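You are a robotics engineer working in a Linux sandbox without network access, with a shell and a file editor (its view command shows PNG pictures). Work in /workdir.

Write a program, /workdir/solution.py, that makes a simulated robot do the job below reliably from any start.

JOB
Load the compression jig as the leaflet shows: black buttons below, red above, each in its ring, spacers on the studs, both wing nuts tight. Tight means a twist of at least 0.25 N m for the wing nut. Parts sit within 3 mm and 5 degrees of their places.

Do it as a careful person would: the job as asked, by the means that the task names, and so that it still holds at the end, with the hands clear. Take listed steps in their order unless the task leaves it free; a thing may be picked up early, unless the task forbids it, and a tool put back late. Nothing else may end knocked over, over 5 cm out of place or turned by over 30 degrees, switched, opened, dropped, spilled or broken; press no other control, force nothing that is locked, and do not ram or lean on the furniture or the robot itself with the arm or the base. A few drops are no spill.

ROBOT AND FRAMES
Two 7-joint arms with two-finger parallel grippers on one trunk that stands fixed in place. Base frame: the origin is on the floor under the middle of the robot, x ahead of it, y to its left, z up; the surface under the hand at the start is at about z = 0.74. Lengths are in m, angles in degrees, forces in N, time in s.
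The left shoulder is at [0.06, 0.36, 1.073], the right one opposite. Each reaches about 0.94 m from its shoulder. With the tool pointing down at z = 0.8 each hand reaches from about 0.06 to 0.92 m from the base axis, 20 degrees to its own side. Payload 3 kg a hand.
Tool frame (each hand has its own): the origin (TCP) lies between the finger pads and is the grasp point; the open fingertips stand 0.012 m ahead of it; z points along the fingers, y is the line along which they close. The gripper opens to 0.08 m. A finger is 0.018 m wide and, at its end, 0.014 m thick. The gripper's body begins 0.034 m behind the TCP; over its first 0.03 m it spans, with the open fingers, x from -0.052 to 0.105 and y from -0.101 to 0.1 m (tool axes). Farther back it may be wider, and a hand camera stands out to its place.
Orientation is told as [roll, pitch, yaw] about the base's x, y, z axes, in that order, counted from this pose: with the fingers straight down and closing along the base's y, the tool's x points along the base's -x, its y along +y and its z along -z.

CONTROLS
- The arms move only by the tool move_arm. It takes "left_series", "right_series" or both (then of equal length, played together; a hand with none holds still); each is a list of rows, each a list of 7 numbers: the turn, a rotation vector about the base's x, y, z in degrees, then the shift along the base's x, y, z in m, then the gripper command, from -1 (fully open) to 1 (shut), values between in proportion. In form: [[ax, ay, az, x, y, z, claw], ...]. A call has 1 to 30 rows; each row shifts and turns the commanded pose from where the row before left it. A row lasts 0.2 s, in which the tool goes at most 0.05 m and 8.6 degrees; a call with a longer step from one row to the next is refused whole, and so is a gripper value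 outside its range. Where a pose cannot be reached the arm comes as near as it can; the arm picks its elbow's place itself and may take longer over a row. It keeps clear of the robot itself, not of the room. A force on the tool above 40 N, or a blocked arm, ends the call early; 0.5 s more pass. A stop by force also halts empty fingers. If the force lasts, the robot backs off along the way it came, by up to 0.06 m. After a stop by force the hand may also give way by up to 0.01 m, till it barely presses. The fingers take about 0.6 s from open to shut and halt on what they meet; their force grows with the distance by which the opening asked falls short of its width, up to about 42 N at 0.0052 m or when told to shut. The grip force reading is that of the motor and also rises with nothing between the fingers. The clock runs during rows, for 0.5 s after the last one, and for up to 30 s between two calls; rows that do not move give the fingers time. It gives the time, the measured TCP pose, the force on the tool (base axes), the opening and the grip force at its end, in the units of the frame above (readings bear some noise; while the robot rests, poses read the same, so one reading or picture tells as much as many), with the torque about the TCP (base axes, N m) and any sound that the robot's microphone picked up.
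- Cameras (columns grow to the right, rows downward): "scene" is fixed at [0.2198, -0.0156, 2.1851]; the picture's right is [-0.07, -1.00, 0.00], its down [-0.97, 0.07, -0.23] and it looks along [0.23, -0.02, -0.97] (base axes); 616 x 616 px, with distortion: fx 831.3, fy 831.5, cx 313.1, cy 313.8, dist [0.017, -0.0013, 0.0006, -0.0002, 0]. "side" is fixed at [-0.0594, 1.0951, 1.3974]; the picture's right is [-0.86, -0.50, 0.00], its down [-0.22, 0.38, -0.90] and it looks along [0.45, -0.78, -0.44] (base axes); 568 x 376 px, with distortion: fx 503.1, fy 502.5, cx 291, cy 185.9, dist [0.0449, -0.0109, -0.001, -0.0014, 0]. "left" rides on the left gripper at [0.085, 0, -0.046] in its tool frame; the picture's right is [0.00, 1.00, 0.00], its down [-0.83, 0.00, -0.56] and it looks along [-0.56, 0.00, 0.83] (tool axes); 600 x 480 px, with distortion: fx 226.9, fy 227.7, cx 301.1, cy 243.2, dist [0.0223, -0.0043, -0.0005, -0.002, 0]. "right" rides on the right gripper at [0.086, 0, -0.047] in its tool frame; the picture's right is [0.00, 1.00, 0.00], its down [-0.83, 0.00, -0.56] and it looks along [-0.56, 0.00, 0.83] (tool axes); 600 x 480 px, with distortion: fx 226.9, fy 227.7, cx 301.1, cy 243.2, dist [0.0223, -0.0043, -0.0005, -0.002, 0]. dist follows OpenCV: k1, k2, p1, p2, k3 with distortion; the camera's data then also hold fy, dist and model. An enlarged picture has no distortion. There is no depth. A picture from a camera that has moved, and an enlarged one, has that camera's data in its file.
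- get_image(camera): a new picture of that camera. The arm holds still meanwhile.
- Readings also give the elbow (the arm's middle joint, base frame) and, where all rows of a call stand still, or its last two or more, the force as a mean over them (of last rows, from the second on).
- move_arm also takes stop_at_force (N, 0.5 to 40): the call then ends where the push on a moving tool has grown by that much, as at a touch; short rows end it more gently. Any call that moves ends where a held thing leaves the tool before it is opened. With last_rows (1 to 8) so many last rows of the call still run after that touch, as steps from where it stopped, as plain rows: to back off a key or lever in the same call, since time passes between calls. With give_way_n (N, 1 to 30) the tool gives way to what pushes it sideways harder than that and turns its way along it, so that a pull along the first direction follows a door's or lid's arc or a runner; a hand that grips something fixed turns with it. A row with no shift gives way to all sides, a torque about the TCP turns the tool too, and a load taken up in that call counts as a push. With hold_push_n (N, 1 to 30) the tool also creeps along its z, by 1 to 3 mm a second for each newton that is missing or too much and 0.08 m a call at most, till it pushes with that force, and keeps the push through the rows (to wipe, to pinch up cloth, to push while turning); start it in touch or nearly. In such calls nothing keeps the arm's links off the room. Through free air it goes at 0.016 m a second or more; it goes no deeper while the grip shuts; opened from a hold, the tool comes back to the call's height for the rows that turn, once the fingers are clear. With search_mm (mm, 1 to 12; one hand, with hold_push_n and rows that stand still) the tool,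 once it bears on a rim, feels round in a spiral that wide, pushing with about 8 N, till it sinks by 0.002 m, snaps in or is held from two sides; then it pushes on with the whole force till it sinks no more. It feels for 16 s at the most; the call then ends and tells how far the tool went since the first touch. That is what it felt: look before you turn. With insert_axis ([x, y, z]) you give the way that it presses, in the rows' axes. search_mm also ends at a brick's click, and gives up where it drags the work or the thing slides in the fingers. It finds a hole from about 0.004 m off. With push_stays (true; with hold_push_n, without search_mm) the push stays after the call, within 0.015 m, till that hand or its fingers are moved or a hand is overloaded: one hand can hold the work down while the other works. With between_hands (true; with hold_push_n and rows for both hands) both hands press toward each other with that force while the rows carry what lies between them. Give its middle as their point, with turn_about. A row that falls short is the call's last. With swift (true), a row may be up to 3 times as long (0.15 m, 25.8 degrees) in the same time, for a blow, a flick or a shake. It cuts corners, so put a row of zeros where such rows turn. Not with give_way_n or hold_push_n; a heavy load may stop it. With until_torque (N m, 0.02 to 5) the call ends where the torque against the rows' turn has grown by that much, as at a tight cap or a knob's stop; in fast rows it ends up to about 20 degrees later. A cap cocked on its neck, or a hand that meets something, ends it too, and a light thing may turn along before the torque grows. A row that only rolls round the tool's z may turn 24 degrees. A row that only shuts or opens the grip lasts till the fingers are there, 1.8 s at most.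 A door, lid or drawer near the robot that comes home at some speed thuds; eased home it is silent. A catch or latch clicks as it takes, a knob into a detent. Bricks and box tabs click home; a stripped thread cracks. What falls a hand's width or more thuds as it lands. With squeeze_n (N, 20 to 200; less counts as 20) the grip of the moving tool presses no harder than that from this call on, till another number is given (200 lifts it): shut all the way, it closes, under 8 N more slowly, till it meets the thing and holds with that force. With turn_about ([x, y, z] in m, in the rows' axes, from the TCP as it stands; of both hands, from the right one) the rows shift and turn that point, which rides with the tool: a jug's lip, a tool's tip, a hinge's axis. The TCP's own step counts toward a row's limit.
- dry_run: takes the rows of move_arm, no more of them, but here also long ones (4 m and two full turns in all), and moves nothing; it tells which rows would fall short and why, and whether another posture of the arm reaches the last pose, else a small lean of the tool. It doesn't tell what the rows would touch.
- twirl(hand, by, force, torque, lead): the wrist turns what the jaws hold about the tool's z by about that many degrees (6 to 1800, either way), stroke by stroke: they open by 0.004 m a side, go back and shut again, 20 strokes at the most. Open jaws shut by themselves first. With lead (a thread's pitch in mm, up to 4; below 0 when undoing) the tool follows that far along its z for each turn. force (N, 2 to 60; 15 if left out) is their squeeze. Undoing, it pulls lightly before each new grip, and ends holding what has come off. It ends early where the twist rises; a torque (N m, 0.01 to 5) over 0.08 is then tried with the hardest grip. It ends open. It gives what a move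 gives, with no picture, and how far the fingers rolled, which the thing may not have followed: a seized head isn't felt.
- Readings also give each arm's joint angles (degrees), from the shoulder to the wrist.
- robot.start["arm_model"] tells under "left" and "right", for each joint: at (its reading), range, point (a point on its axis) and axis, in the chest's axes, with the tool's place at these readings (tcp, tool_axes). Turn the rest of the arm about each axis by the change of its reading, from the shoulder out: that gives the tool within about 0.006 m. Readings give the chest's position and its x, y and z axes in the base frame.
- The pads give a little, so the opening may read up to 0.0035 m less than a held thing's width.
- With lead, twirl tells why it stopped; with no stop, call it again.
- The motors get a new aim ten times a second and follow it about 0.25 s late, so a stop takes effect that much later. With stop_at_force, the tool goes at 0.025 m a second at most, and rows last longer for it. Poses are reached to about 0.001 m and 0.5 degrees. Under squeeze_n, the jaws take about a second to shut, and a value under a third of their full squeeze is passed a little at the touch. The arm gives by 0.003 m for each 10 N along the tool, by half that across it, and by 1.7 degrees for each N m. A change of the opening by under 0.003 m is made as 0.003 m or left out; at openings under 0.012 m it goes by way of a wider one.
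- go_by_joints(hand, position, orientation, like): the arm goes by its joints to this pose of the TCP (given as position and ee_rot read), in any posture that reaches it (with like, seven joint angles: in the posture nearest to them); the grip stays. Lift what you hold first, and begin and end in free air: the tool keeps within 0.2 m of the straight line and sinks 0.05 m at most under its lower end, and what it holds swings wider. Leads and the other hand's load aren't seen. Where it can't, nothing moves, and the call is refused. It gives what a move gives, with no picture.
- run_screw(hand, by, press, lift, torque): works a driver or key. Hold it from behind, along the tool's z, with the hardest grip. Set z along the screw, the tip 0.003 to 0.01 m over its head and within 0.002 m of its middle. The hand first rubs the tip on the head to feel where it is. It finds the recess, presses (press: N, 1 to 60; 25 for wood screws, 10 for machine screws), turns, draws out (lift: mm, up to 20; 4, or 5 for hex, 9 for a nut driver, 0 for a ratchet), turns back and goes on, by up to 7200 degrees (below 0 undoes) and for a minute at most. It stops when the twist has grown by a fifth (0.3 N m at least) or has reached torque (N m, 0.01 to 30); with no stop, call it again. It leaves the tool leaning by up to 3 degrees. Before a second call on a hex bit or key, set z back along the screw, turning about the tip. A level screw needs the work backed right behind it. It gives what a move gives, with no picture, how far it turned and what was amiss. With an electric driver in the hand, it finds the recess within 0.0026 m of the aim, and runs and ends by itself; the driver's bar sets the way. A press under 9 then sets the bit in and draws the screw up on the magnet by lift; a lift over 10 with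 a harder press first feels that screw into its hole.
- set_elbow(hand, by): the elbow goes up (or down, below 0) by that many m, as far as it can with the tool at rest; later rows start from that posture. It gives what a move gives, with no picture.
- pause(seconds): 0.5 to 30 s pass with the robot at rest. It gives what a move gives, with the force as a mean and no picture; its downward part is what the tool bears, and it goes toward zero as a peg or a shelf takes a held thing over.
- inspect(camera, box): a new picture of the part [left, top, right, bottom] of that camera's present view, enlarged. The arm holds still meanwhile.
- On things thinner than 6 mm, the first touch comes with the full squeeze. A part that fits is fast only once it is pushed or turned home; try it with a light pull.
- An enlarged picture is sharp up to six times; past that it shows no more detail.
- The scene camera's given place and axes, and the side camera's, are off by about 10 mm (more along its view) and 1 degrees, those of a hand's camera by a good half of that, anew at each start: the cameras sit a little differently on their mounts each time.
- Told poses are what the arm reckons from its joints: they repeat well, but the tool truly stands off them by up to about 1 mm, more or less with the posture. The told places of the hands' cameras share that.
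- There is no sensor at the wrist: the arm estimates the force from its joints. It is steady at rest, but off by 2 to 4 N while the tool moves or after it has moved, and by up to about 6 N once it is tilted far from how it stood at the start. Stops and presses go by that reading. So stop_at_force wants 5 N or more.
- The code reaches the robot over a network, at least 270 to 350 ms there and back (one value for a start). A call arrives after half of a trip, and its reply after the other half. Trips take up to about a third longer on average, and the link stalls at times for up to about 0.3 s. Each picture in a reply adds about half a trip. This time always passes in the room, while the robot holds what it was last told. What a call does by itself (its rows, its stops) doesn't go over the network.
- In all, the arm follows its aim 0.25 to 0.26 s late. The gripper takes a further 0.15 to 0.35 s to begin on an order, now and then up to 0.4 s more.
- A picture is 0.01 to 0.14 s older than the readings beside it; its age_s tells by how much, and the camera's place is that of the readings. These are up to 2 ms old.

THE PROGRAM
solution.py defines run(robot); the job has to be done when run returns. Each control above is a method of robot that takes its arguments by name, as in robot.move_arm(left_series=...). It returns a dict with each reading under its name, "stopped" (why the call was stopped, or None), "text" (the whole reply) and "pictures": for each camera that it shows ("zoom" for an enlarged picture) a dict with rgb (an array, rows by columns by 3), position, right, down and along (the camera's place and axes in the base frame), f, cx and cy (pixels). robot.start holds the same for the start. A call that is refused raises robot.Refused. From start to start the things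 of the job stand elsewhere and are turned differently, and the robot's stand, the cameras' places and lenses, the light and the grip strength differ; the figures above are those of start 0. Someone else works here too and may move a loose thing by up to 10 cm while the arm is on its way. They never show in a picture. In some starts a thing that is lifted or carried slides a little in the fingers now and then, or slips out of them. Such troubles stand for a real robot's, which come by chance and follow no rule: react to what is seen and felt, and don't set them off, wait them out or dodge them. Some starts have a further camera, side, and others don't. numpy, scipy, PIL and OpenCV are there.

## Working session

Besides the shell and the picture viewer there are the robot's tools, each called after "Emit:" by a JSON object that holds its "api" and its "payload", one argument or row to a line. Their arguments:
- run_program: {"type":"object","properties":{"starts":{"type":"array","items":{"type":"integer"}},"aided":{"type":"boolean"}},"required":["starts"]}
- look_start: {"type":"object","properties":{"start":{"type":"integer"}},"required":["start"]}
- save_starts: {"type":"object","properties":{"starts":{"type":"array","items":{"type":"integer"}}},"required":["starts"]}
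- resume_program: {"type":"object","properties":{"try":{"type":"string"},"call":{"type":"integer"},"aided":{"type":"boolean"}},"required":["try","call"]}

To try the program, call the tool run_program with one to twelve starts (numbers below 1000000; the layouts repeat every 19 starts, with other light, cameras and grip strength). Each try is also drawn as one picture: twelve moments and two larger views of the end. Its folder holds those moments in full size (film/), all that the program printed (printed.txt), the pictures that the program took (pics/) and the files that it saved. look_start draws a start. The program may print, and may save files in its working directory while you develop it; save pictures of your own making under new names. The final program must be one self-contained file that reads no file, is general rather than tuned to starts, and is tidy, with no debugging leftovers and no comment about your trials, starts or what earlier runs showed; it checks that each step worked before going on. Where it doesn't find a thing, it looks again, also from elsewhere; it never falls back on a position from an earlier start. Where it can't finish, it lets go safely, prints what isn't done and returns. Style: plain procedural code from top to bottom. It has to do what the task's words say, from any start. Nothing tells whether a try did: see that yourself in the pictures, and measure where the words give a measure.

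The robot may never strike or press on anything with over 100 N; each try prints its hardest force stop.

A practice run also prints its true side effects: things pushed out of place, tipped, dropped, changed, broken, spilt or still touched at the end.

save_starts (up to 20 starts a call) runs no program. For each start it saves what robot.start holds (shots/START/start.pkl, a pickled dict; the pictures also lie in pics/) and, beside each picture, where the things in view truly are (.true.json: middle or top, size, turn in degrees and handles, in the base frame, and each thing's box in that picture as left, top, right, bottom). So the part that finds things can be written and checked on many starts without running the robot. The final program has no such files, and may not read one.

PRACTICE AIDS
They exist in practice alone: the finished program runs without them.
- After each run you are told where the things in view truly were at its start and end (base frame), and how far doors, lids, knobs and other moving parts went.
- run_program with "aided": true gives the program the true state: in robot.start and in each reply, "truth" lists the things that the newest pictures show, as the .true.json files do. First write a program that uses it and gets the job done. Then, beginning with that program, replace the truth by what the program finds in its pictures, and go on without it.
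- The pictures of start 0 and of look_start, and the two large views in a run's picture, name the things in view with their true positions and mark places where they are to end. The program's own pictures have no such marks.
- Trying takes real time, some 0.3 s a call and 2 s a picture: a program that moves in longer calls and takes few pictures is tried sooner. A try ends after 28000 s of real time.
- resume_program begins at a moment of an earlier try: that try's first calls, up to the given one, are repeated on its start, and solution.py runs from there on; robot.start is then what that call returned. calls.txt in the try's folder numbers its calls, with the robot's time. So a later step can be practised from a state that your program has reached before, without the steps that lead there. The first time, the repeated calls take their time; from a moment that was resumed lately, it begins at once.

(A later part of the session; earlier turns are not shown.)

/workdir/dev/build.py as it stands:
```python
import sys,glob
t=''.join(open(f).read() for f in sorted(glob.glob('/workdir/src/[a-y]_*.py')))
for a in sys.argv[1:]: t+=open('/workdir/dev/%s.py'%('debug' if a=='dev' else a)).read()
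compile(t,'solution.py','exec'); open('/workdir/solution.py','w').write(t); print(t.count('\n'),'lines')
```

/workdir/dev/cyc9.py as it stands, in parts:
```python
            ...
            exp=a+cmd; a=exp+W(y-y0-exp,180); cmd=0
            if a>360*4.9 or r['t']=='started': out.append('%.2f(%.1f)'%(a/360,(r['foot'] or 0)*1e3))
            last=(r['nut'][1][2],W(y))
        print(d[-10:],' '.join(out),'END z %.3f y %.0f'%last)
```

```bash
cd /workdir && python3 dev/build.py >/dev/null; sed -i "s|out.append('%.2f(%.1f)'%(a/360,(r\['foot'\] or 0)\*1e3))|out.append('%.2f(%.1f%s)'%(a/360,(r['foot'] or 0)*1e3,' t%d'%r['plate'][0][1] if r.get('plate') and r['plate'][0][1] else ''))|; s|a>360\*4.9|a>360*5.4|; s|print(d\[-10:\],' '.join(out),'END z %.3f y %.0f'%last)|if out: print(d[-10:],'v',R[0].get('v'),' '.join(out),'END z %.3f y %.0f'%last)|" dev/cyc9.py; python3 dev/cyc9.py 051
```

```text
051_start0 v 0 nut true-1 touch z0.817 tool66.8 y0   90: 0.61(0.0) 5.59(60.3) 5.84(59.3) 6.09(59.9) 6.34(59.0) 6.59(58.9) 6.84(58.4 t1) 7.09(55.4 t3) [w16.8S] 7.24(54.6 t4) [w16.8S] 7.25(56.5 t5) END z 0.808 y 179
051_start3 v 3 nut true-1 touch z0.817 tool65.5 y0   -1: 0.61(0.0) 5.54(59.1) 5.79(57.9) [w17.3] 6.00(58.1) [w17.4S] 6.00(58.5) [w17.4S] 6.00(58.4) END z 0.810 y 0
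051_start3 v 3 nut true+1 touch z0.816 tool64.8 y0 -166: 0.61(0.0) 5.59(59.5) 5.84(57.7) 6.09(58.5) 6.34(57.0) 6.59(58.0) 6.84(56.4) 7.09(57.1) 7.34(55.7) 7.59(56.4) 7.84(55.0) 8.09(55.7) 8.34(54.5 t1) 8.59(55.3 t1) 8.83(53.7 t2) [w17.3S] 8.88(54.4 t2) [w16.8S] 8.88(54.3 t2) END z 0.805 y 151
051_start4 v 1 nut true+1 touch z0.816 tool65.3 y0  -90: 0.61(0.0) 5.61(57.6) 5.86(58.0) 6.11(56.8 t2) [w16.8S] 6.24(57.4 t4) [w16.8S] 6.37(57.4 t5) END z 0.808 y 43
051_start5 v 2 nut true+1 touch z0.816 tool64.8 y0  105: 0.61(0.0) 5.61(58.4) 5.86(57.9) [w17.2S] 6.00(57.2) [w16.7S] 6.00(57.7) END z 0.809 y 105
051_start5 v 2 nut true-1 touch z0.817 tool65.7 y0  -90: 0.61(0.0) 5.59(59.4) 5.84(59.8) [w16.8S] 6.00(62.0) [w16.6S] 6.00(59.2) END z 0.810 y -90
051_start6 v 4 nut true+1 touch z0.816 tool66.3 y0  120: 0.61(0.0) 5.58(58.3) 5.83(58.0) [w16.0S] 6.00(57.2) [w16.7S] 6.00(56.2) [w16.3S] 6.00(55.5) END z 0.809 y 120
051_start6 v 4 nut true-1 touch z0.817 tool66.2 y0  -91: 0.61(0.0) 5.60(59.4) 5.86(59.1) [w16.3S] 6.00(57.4) [w16.7S] 6.00(59.5) END z 0.810 y -91
51_start10 v 1 nut true-1 touch z0.817 tool67.6 y0   -1: 0.61(0.0) 5.53(59.3) 5.78(58.3) 6.03(58.6) 6.28(57.7) 6.53(56.7) 6.77(57.2 t2) 7.02(57.4 t4) [w16.8S] 7.22(56.3 t6) [w16.5S] 7.22(56.2 t6) END z 0.808 y 78
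51_start11 v 3 nut true-1 touch z0.817 tool65.7 y0  -75: 0.61(0.0) 5.53(57.9) 5.78(58.9) 6.00(57.3) [w17.1S] 6.00(57.1) [w16.8S] 6.00(57.1) END z 0.810 y -76
51_start11 v 3 nut true+1 touch z0.816 tool66.3 y0 -105: 0.61(0.0) 5.58(59.1) 5.83(58.0) 6.08(58.1) 6.33(57.8) 6.59(57.3) 6.84(56.8) 7.09(56.4) 7.34(55.8) 7.59(55.9) 7.84(55.4) 8.09(55.3) 8.33(54.8 t2) [w16.8S] 8.49(54.9 t2) [w16.8S] 8.50(54.8 t2) END z 0.806 y 75
51_start18 v 2 nut true+1 touch z0.816 tool66.0 y0  -13: 0.61(0.0) 5.60(58.6) 5.86(57.3) [w17.6S] 6.00(57.9) [w17.3S] 6.00(57.7) END z 0.809 y -13
51_start18 v 2 nut true-1 touch z0.817 tool66.1 y0  -31: 0.60(0.0) 5.53(59.5) 5.78(58.0) [w17.3] 6.00(59.1) [w17.3S] 6.00(59.2) [w16.9S] 6.00(58.8) END z 0.810 y -31
```

```bash
cd /workdir; cat dev/cyc6.py; python3 dev/cyc6.py 049_start120 | cut -c1-220 | head -70
```

```text
import sys,json,re,numpy as np
exec(open('/workdir/dev/cyc5.py').read().split('for d in sorted')[0])
d='/workdir/runs/'+sys.argv[1]; E=[json.loads(l) for l in open(d+'/cyc.txt')]
last=''; prev=None; n=0; jp=None
for e in E:
    if e['t']=='cyc': print('\ncyc',e['least'],e['pace'],np.round(e['to_go']),end=' ')
    elif e['t']=='un': last='u%d %d'%(e['k'],e['by'])
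    elif e['t']=='str': last='s%d %d%s'%(e['k'],e['turned'],'*'*e['tight']+'!'*e['stop'])+(' w%.1f F%s'%(e['w']*1e3,np.round(e['F']).astype(int).tolist()) if e['w']>0.0165 or e['stop'] else '') if e['by'] else 'HOLD'
    elif e['t']=='pos':
        x=state(e)
        if x is None: continue
        J=[t for t in e['truth'] if t[0]=='com'][0]; jn=np.r_[np.array(J[1][:2])*1e3,J[2]]; dj=jn-jp if jp is not None else jn*0; jp=jn
        B,P,j=x; ch=B[:,:2]-prev[:,:2] if prev is not None else np.zeros((6,2)); prev=B; n+=1
        t=' '.join('#%d(%.0f,%.0f)'%(i,*c) for i,c in enumerate(ch) if np.abs(c).max()>1.25)+(' J%s'%np.round(dj).astype(int).tolist() if np.abs(dj).max()>1.5 else '')
        if last: print(last.replace(', ',','),t,end='; ')
        last=''

cyc 70 10 [696. 565.] s0 179 ; s1 180 ; s0 179 ; s1 180 ; s0 179 ; s1 180 ; s0 164 ; s1 72 ; s0 70 ; s1 70 ; s0 70 w16.7 F[-4,-2,2] ; s1 62*! w16.3 F[2,0,1] ; s0 19*! w16.7 F[0,1,1] #0(-1,2) #5(0,2); HOLD #3(2,-1); u0 90
cyc 70 23 [127. 106.] s0 126 ; s1 141 ; s0 70 ; s1 70 ; s0 69 w16.7 F[1,0,3] ; s1 71 w16.7 F[2,-1,1] ; s0 41! w16.1 F[-4,-5,7] ; s0 16! w16.0 F[-4,-3,4]  J[1, 0, -2]; s1 28! w16.1 F[-1,0,1] ; s0 16! w16.1 F[-2,-5,0]  J[2
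```

```bash
cd /workdir && cat dev/cyc5.py; head -c 1500 runs/049_start120/cyc.txt; ls runs/045_start118
```

```text
import sys,glob,json,numpy as np
def state(e):
    J=[t for t in e['truth'] if t[0]=='com'][0]; a=np.radians(J[2]); R=np.array([[np.cos(a),-np.sin(a)],[np.sin(a),np.cos(a)]])
    B=sorted([np.r_[(np.array(t[1][:2])-J[1][:2])@R*1e3,t[1][2]>0.775,(t[2]-J[2])%360,t[3]] for t in e['truth'] if t[0]=='rub'],key=lambda q:q[0]+1000*q[2])
    P=[np.r_[(np.array(t[1][:2])-J[1][:2])@R*1e3,(t[2]-J[2]+90)%360-90,t[3]] for n in('mid','top') for t in e['truth'] if t[0]==n]
    if len(B)!=6 or len(P)!=2: return None
    B=np.array(B); B[:,:2]-=[[-35,0],[0,0],[35,0]]*2
    return B,np.array(P),J[2]
for d in sorted(x for r in sys.argv[1:] for x in glob.glob('/workdir/runs/%s_start*'%r)):
    try: E=[json.loads(l) for l in open(d+'/cyc.txt')]
    except Exception: continue
    S=[x for x in (state(e) for e in E if e['t']=='pos') if x]; n=sum(e['t']=='cyc' for e in E)
    if len(S)<6: print(d[-3:],'few'); continue
    a=np.mean([x[0] for x in S[:4]],0); b=np.mean([x[0] for x in S[-4:]],0); P=np.mean([x[1] for x in S],0)
    print(d[-3:],'n%d jig%4.0f'%(n,S[0][2]),'P %.0f(%.1f,%.1f) %.0f(%.1f,%.1f) t%.0f,%.0f'%(P[0,2],*P[0,:2],P[1,2],*P[1,:2],*P[:,3]),' | '.join('%3.0f%s %.1f,%.1f'%(S[0][0][i,3],'u'*int(S[0][0][i,4]>90),*(b[i,:2]-a[i,:2])) for i in range(6)))
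{"t": "pos", "truth": [["com", [0.546, -0.058, 0.776], -76.0, 0], ["rub", [0.546, -0.058, 0.764], -25.0, 0], ["rub", [0.537, -0.025, 0.764], 16.0, 0], ["rub", [0.556, -0.092, 0.764], 0.0, 0], ["mid", [0.546, -0.059, 0.774], -76.0, 0], ["rub", [0.556, -0.092, 0.785], -30.0, 0], ["rub", [0.547, -0.059, 0.785], -52.0, 0], ["rub", [0.537, -0.024, 0.785], -151.0, 0], ["top", [0.547, -0.059, 0.795], -76.0, 0], ["win", [0.53, 0.007, 0.811], 155.0, 0], ["win", [0.563, -0.123, 0.812], -47.0, 0]]}
{"t": "cyc", "least": 70, "pace": 10, "limit": 0.8, "to_go": [695.9271018424628, 564.9035951507548]}
{"t": "pos", "truth": [["com", [0.546, -0.058, 0.776], -76.0, 0], ["rub", [0.546, -0.058, 0.764], -25.0, 0], ["rub", [0.537, -0.025, 0.764], 16.0, 0], ["rub", [0.556, -0.092, 0.764], 0.0, 0], ["mid", [0.546, -0.059, 0.774], -76.0, 0], ["rub", [0.556, -0.092, 0.785], -30.0, 0], ["rub", [0.547, -0.059, 0.785], -52.0, 0], ["rub", [0.537, -0.024, 0.785], -151.0, 0], ["top", [0.547, -0.059, 0.795], -76.0, 0], ["win", [0.53, 0.007, 0.811], 155.0, 0], ["win", [0.563, -0.123, 0.812], -47.0, 0]]}
{"t": "str", "k": 0, "by": 180.0, "turned": 179.95970324262527, "slip": -0.4228887721187391, "tight": false, "w": 0.016, "stop": false, "F": [-6.0, -3.2, 0.2], "M": 0.08}
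{"t": "pos", "truth": [["com", [0.546, -0.058, 0.776], -76.0, 0], ["rub", [0.546, -0.058, 0.764], -25.0, 0], ["rub", [0.537, -0.025, 0.764], 16.0, 0], ["rub", [0.556, -0.092, 0.764], 0.0, 0], ["mid", [0.546, -0.059, 0.774], -76.0, 0], ["rub",cyc.txt
log.txt
pics
printed.txt
solution.py
```

```bash
cd /workdir && cat > dev/cyc7.py <<'EOF'
import sys,glob,json,numpy as np
W=lambda a,p=360:(a+p/2)%p-p/2
def state(e):
    T=e['truth']; J=[t for t in T if t[0]=='com'][0]; a=np.radians(J[2]); R=np.array([[np.cos(a),-np.sin(a)],[np.sin(a),np.cos(a)]])
    f=lambda t:np.r_[(np.array(t[1][:2])-J[1][:2])@R*1e3,t[1][2]*1e3,t[2]-J[2]]
    B=[f(t) for t in T if t[0]=='rub']; N=sorted([f(t) for t in T if t[0]=='win'],key=lambda q:q[0]); P=[f(t) for t in T if t[0] in('mid','top')]
    if len(B)!=6 or len(N)!=2 or len(P)!=2: return None
    return np.array(B),np.array(N),np.array(P)
def rows(d):
    E=[json.loads(l) for l in open(d+'/cyc.txt')]; prev=None; st=None; out=[]
    for e in E:
        if e['t']=='str': st=e
        elif e['t']=='un': st=dict(e,un=1,w=0,stop=False,turned=-e['by'])
        elif e['t']=='pos':
            x=state(e)
            if x is None: prev=None; st=None; continue
            if prev is not None and st is not None:
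                dn=-W(x[1][:,3]-prev[1][:,3]); dB=x[0]-prev[0]; dB[:,3]=W(dB[:,3])
                out.append(dict(st,dn=dn,dB=dB,B=prev[0],dP=W(x[2]-prev[2])))
            prev=x; st=None
    return out
if __name__=='__main__':
  for d in sorted((x for r in sys.argv[1:] for x in glob.glob('/workdir/runs/%s_start*'%r)),key=lambda x:int(x.split('start')[1])%19):
    try: R=rows(d)
    except Exception as ex: continue
    ks={}
    for r in R:
        if not r.get('un') and 60<r['turned']<150 and np.abs(r['dn']).max()>40: ks[r['k']]=int(np.abs(r['dn']).argmax())
    if len(ks)<2: continue
    o=''
    for side in (0,1):
        L=[r for r in R if ks[r['k']]==side and not r.get('un') and (r['w']>0.0165 or r['stop']) and r['by']>0]
        if L: o+=' | %s n%2d pos %s yaw %s'%('BA'[side],len(L),np.round(np.sqrt(np.mean([(r['dB'][:,:2]**2).sum(1) for r in L],0)),1),np.round(np.sqrt(np.mean([r['dB'][:,3]**2 for r in L],0))).astype(int))
    print(d[-12:],'L%2d'%(int(d.split('start')[1])%19),np.round(R[0]['B'][:,0]/35).astype(int),o)
EOF
python3 dev/cyc7.py 045 048 049
```

```text
048_start133 L 0 [ 1  0 -1  1 -1  0]  | B n11 pos [0.7 0.7 0.6 0.7 0.7 0.6] yaw [0 0 0 0 0 0] | A n 5 pos [0.5 0.8 0.7 0.8 0.7 0.8] yaw [1 1 1 0 1 1]Traceback (most recent call last):
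  File "/workdir/dev/cyc7.py", line 32, in <module>
    L=[r for r in R if ks[r['k']]==side and not r.get('un') and (r['w']>0.0165 or r['stop']) and r['by']>0]
                                                                                                 ~^^^^^^
KeyError: 'by'
```

```bash
cd /workdir && sed -i "s/r\['by'\]>0/r.get('by',1)>0/" dev/cyc7.py && python3 dev/cyc7.py 048 049 045 2>&1 | cut -c1-200
```

```text
048_start133 L 0 [ 1  0 -1  1 -1  0]  | B n11 pos [0.7 0.7 0.6 0.7 0.7 0.6] yaw [0 0 0 0 0 0] | A n 5 pos [0.5 0.8 0.7 0.8 0.7 0.8] yaw [1 1 1 0 1 1]
045_start116 L 2 [ 1  0 -1 -1  0  1]  | B n 9 pos [0.  0.  0.  0.6 0.3 0.3] yaw [0 0 0 0 0 0] | A n12 pos [0.3 0.3 0.7 0.4 0.3 0.3] yaw [0 0 0 0 0 0]
045_start117 L 3 [ 0  1 -1  0 -1  1]  | B n14 pos [0.4 0.4 0.5 0.5 0.7 0.4] yaw [0 0 0 0 1 0] | A n14 pos [0.5 0.3 0.5 0.4 0.4 0.3] yaw [0 0 0 0 1 1]
049_start118 L 4 [ 1 -1  0  0 -1  1]  | B n 8 pos [0.7 0.6 0.6 0.5 1.9 0.7] yaw [0 0 0 0 2 0] | A n10 pos [0.7 0.7 0.6 0.7 1.9 1. ] yaw [0 1 0 1 1 1]
045_start119 L 5 [ 0 -1  1  0 -1  1]  | B n39 pos [0.7 0.7 0.6 0.6 0.5 0.6] yaw [0 1 0 0 0 0] | A n37 pos [0.6 0.2 0.5 0.4 0.4 0.4] yaw [0 0 0 0 0 0]
049_start101 L 6 [ 0 -1  1  1  0 -1]  | B n 8 pos [0.5 0.6 0.8 0.6 0.8 1.2] yaw [1 1 0 0 1 1] | A n 9 pos [0.7 0.7 0.9 0.9 0.7 1. ] yaw [1 1 1 1 1 1]
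049_start139 L 6 [ 0 -1  1  1  0 -1]  | B n 8 pos [0.8 1.1 0.7 1.  0.8 0.7] yaw [0 0 1 0 0 0] | A n 9 pos [1.  1.1 0.6 0.9 0.8 0.8] yaw [1 1 1 1 0 0]
049_start120 L 6 [ 0 -1  1  1  0 -1]  | B n 4 pos [0.9 0.8 0.7 0.7 0.8 0.9] yaw [1 1 1 0 0 1] | A n 6 pos [0.8 0.9 1.  1.1 1.  0.9] yaw [1 1 0 0 0 1]
045_start120 L 6 [ 0 -1  1  1  0 -1]  | B n23 pos [0.7 0.9 0.8 0.7 1.1 1.9] yaw [1 1 1 1 1 0] | A n17 pos [0.5 0.7 0.7 0.5 0.7 1.7] yaw [0 0 0 0 0 1]
049_start121 L 7 [-1  0  1 -1  0  1]  | B n 4 pos [0.6 0.9 0.4 0.4 0.5 0.4] yaw [0 0 0 0 0 0] | A n 7 pos [0.7 0.5 0.4 0.6 0.7 0.7] yaw [0 0 1 0 0 0]
045_start121 L 7 [-1  0  1 -1  0  1]  | B n27 pos [0.6 0.4 0.4 0.5 0.5 0.6] yaw [0 0 0 0 0 0] | A n30 pos [0.6 0.4 0.6 0.3 0.5 0.5] yaw [0 0 0 0 1 0]
048_start122 L 8 [ 1 -1  0  0 -1  1]  | B n 9 pos [0.4 0.4 0.6 0.5 0.6 0.4] yaw [0 0 0 0 0 0] | A n 7 pos [0.8 0.4 0.4 0.5 0.7 0.4] yaw [0 0 0 0 0 0]
s/049_start8 L 8 [ 1 -1  0  0 -1  1]  | B n 4 pos [0.  0.  0.  0.  0.5 0. ] yaw [0 0 0 0 0 0] | A n 7 pos [1.  1.  1.  0.9 0.8 1. ] yaw [1 1 1 1 1 1]
048_start123 L 9 [-1  0  1 -1  0  1]  | B n 7 pos [0.7 0.4 0.8 0.7 0.8 0.6] yaw [1 1 0 0 1 0] | A n 8 pos [0.3 0.7 0.9 0.6 0.4 0.7] yaw [0 0 0 0 0 0]
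048_start124 L10 [ 1 -1  0  1 -1  0]  | B n10 pos [0.4 0.5 0.6 0.3 0.5 0.4] yaw [0 0 0 1 0 0] | A n12 pos [0.8 0.7 0.9 0.5 0.8 0.8] yaw [0 0 0 0 1 0]
048_start125 L11 [ 1  0 -1  1  0 -1]  | B n 9 pos [0.6 0.3 0.8 0.5 0.7 0.5] yaw [0 1 1 0 0 0] | A n11 pos [0.7 0.5 0.9 0.9 0.5 0.6] yaw [1 1 1 1 0 1]
048_start126 L12 [ 1  0 -1 -1  0  1]  | B n 8 pos [0.4 0.6 0.7 0.4 0.6 0.6] yaw [0 0 0 1 0 0] | A n 8 pos [0.7 0.7 0.8 0.7 0.9 0.9] yaw [1 1 1 1 1 1]
048_start127 L13 [ 1  0 -1  0 -1  1]  | B n 8 pos [0.7 0.4 0.9 0.7 0.7 0.8] yaw [0 1 0 1 1 1] | A n 9 pos [0.7 0.  0.7 0.7 0.6 0.7] yaw [0 0 0 0 0 0]
048_start128 L14 [ 1  0 -1 -1  1  0]  | B n10 pos [0.8 0.9 0.9 1.  1.  1. ] yaw [1 1 1 1 1 1] | A n 9 pos [0.6 0.6 0.6 0.6 0.6 0.7] yaw [0 0 0 0 0 0]
048_start129 L15 [ 0  1 -1  0  1 -1]  | B n13 pos [0.8 0.5 0.9 0.7 0.6 0.7] yaw [1 0 0 1 1 1] | A n 7 pos [0.8 0.9 0.6 0.8 0.8 0.7] yaw [1 0 1 1 1 1]
045_start110 L15 [ 0  1 -1  0  1 -1]  | B n36 pos [0.4 0.4 0.4 0.5 0.4 0.5] yaw [0 0 0 0 0 0] | A n37 pos [0.7 0.7 0.7 0.6 0.7 0.6] yaw [0 0 1 0 1 0]
048_start130 L16 [ 0  1 -1  0  1 -1]  | B n 7 pos [0.7 0.9 0.8 0.7 0.7 0.8] yaw [1 1 0 1 1 1] | A n10 pos [0.5 0.7 0.5 0.7 0.8 0.6] yaw [1 0 0 1 0 1]
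045_start111 L16 [ 0 -1  1  0  1 -1]  | B n26 pos [0.4 0.6 0.6 0.7 0.4 0.6] yaw [0 0 0 0 0 0] | A n26 pos [0.3 0.4 0.6 0.4 0.4 0.3] yaw [0 0 0 0 0 0]
048_start131 L17 [-1  1  0 -1  0  1]  | B n11 pos [0.2 0.5 0.  0.3 0.  0.5] yaw [0 1 0 0 0 0] | A n11 pos [0.6 0.8 0.4 0.6 0.9 0.8] yaw [1 1 1 1 0 1]
049_start112 L17 [-1  1  0 -1  0  1]  | B n 7 pos [0.7 0.7 0.7 0.8 0.7 0.6] yaw [0 1 0 1 1 0] | A n 7 pos [0.4 0.4 0.8 0.8 0.5 0.7] yaw [1 1 1 1 1 0]
045_start112 L17 [-1  1  0 -1  0  1]  | B n35 pos [0.8 0.7 0.7 0.8 0.7 0.7] yaw [0 0 0 0 0 0] | A n40 pos [0.5 0.6 0.4 0.4 0.5 0.7] yaw [0 0 0 0 0 0]
048_start132 L18 [-1  1  0  0 -1  1]  | B n 9 pos [0.  0.7 0.7 0.6 0.5 0.3] yaw [0 0 0 0 0 1] | A n11 pos [0.5 0.6 0.4 0.6 0.6 0.7] yaw [1 1 1 0 0 1]
049_start132 L18 [-1  1  0  0 -1  1]  | B n 9 pos [0.4 0.5 0.6 0.3 0.5 0.7] yaw [0 0 0 0 0 0] | A n 6 pos [0.5 0.7 0.6 0.6 0.6 0.9] yaw [1 0 1 1 1 1]
045_start113 L18 [-1  1  0  0 -1  1]  | B n 5 pos [0.6 0.5 0.6 0.4 0.5 0.5] yaw [0 0 0 0 0 0] | A n 4 pos [0.5 0.7 0.7 0.5 0.5 0.7] yaw [0 0 1 0 0 0]
```

```bash
cd /workdir && cat > dev/cyc8.py <<'EOF'
import sys,glob,json,numpy as np
sys.path.insert(0,'/workdir/dev')
from cyc7 import state,W
for d in sorted((x for r in sys.argv[1:] for x in glob.glob('/workdir/runs/%s_start*'%r)),key=lambda x:int(x.split('start')[1])%19):
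    try: E=[json.loads(l) for l in open(d+'/cyc.txt')]
    except Exception: continue
    S=[x for x in (state(e) for e in E if e['t']=='pos') if x]
    if len(S)<6: continue
    J=[t for t in [e for e in E if e['t']=='pos'][0]['truth'] if t[0]=='com'][0]
    a=np.mean([x[0] for x in S[:4]],0); b=np.mean([x[0] for x in S[-4:]],0); o=np.argsort(a[:,0]+1000*(a[:,2]>775))
    P=np.mean([x[2] for x in S[:4]],0)
    print(d[-12:],'L%2d'%(int(d.split('start')[1])%19),'jig%5.0f'%J[2],'P %4.0f %4.0f'%tuple(W(S[0][2][:,3]+90)-90),' | '.join('%4.0f %4.1f,%4.1f'%(W(S[0][0][i,3]),*(b[i,:2]-a[i,:2])) for i in o))
EOF
python3 dev/cyc8.py 048 049 045
```

```text
048_start133 L 0 jig  -89 P    0    0   38 -0.0, 0.3 |  -93 -0.5, 0.7 |  173  0.1,-0.4 |  -68 -0.1, 0.4 |   95  0.1,-0.2 | -141  0.1, 0.3
045_start116 L 2 jig  178 P -180 -180   55  1.0,-0.6 | -114  0.8,-1.0 |  108  0.0,-0.4 |  -23  0.0,-1.6 |   21  0.1,-1.7 | -173 -1.0,-0.5
045_start117 L 3 jig   10 P -180 -180  133 -0.7,-0.3 |  121 -0.8, 0.1 | -173 -0.1,-0.3 | -117 -1.0,-0.3 | -140 -0.7, 0.1 |  129 -0.1,-0.3
049_start118 L 4 jig  -89 P    0    0  121 -0.8,-0.8 |  -83 -1.0,-0.3 |   89 -1.0, 1.0 |  -38 -4.3,-6.2 |   15  0.1,-2.1 |  155 -3.0,-1.1
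045_start118 L 4 jig  -91 P   -1    0  121  0.7,-0.6 |   -7  0.0, 0.0 |   89  0.2, 0.8 |  -44  3.6, 5.6 |   13  0.8,-0.7 |  156  0.0,-0.7
045_start119 L 5 jig  -84 P    1    0  -90  0.1,-0.5 |  135  0.0, 0.2 |   46 -0.2,-0.4 |   16 -0.8, 0.5 |  -38 -1.0, 0.0 | -132 -0.1, 0.4
049_start101 L 6 jig  -76 P    0    0   91 -4.4,-2.2 |   50  0.1, 1.2 |   90 -3.1,-0.8 |  -76  0.6,13.1 |   23  0.5, 4.1 |   45  0.1, 0.8
049_start139 L 6 jig  -77 P    1    0   92 -8.2,-5.7 |   37 -0.6, 0.5 |  121 -1.5,-0.9 |  -60  2.7, 2.5 |   23  1.2, 0.6 |   46  0.1,-0.3
049_start120 L 6 jig  -76 P    0    0   92 -1.1, 3.0 |   51 -0.2, 0.0 |   76 -1.6,-1.3 |  -75  1.0, 1.4 |   24  0.2, 0.1 |   46 -0.4, 0.1
045_start120 L 6 jig  -83 P    0    0   80 -2.2,-0.8 |   35 -1.3, 1.5 |   76 -5.3, 1.1 |  -58 40.3,30.5 |   31 10.5,12.0 |   60  3.3, 3.1
049_start121 L 7 jig -135 P   -1    0 -123  0.2,-0.0 |  -15  0.4,-0.0 |   -3  0.0, 0.2 | -164  0.2,-0.0 |  -35  0.2,-0.2 |  -84 -0.5, 0.7
045_start121 L 7 jig -136 P    0    0 -124  0.2, 0.5 |  -37 -0.2, 0.2 |   -3 -0.2, 0.2 | -165 -0.2, 0.9 |    9  0.2, 0.5 |  -98 -0.2, 0.5
048_start122 L 8 jig  -63 P    0    0  112  0.2, 0.4 | -176  0.2, 0.4 | -177  0.2, 0.4 |   -9 -2.0, 0.5 |  -54  0.2, 0.4 |   22  0.2, 0.4
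s/049_start8 L 8 jig  -63 P    0    1  141 -0.4, 0.2 | -176 -0.4, 0.8 | -177 -0.7, 1.0 |   -8 -3.4, 1.1 |  -53 -0.7, 0.9 |   -8 -1.9,-0.4
048_start123 L 9 jig  -31 P -180    0  -39 -1.0, 0.5 |  -52 -0.7, 0.7 |  125 -0.7, 0.5 | -146 -0.8, 1.4 |   70 -0.7, 0.7 |   -7 -0.4, 0.6
048_start124 L10 jig    7 P -180    1  -92 -0.1, 0.1 | -102  0.6,-0.3 |  -78 -0.3,-0.6 |  -81  0.1, 0.2 |  172 -0.5,-0.2 |   86 -0.3,-1.2
048_start125 L11 jig   57 P -180 -180   28  0.4, 0.3 |  -20 -0.2, 0.2 |  114  0.0, 0.2 |  148 -0.5,-0.2 |   82  0.3,-0.6 |  109  0.4,-0.6
048_start126 L12 jig   42 P -181 -181   51  1.6,-0.2 |    8  1.1,-0.2 |  -92  0.9, 0.1 | -167  0.8,-0.2 | -174  0.4,-1.0 |   43  0.6,-0.3
048_start127 L13 jig  163 P -180 -180   14  1.1, 0.9 |   15  1.4, 0.5 | -141 -0.2, 0.1 |  -66 -2.0, 0.5 | -176  0.9,-0.1 |   68  0.9,-0.5
048_start128 L14 jig -178 P   -1    0   -9  2.5,-0.8 |  -61  1.4,-0.7 |    5  0.9,-0.1 |   50  0.9,-0.3 | -154  0.1,-1.0 | -180  0.3,-1.1
048_start129 L15 jig  -97 P    0    1 -144 -1.1, 1.1 |  -85 -0.9, 0.9 |  134 -0.6, 0.6 |    2 -0.2, 0.8 | -173 -0.9, 0.9 |   67 -0.6, 0.8
045_start110 L15 jig  -88 P    0    0 -144  0.0, 0.5 |  -70 -0.0, 0.7 | -170 -0.3, 0.2 |    3 -0.2, 1.5 |  -50  0.0, 1.0 |   66 -0.0, 1.9
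048_start130 L16 jig  -80 P    0    0   80  0.3, 0.5 | -115  0.1, 0.7 |   64  0.8,-0.2 | -100  0.3, 0.5 |   96  1.1,-0.2 | -155  0.0, 0.9
045_start111 L16 jig  -79 P    0    0  109  0.4, 0.0 | -115  0.0, 0.0 |    6  0.3,-1.4 | -100  0.0,-0.7 |  126  0.5,-0.1 | -156  0.7,-0.7
048_start131 L17 jig  -25 P    0    0  133  0.4, 0.3 | -126  0.0,-0.0 | -117 -0.2, 0.3 | -178 -0.0, 0.1 |  -63  0.1, 0.0 | -114  0.1,-0.1
049_start112 L17 jig  -24 P    0    0   72  0.2,-0.1 | -172  0.2, 0.3 | -147 -0.0, 0.2 |  138  0.6, 0.9 | -139  0.0, 0.0 | -159  0.5, 0.2
045_start112 L17 jig  -31 P    0    0  106 -0.4, 0.6 | -171 -0.2, 0.2 | -177 -0.9, 0.1 |  153  0.0, 1.2 | -131 -1.7,-5.5 | -159 -1.0,-1.9
048_start132 L18 jig  -15 P    0    0  -46  0.5,-0.5 | -151 -2.3, 4.5 |  -91 -1.1, 1.7 |   85  1.0,-1.4 |   26  0.2,-1.0 | -105 -0.8,-0.7
049_start132 L18 jig  -16 P    1    1  -45  0.0, 0.7 | -150 -2.2, 4.5 |  151 -1.2, 1.9 |   87  0.0, 0.7 |   26 -0.0, 0.4 | -149  2.3,-1.5
045_start113 L18 jig  -17 P    1    0  -44 -0.3, 0.3 | -150 -1.3, 0.9 |  -91 -1.0, 0.3 |   87 -1.0, 0.1 |   26 -0.7,-0.2 | -104 -0.2, 0.3
```

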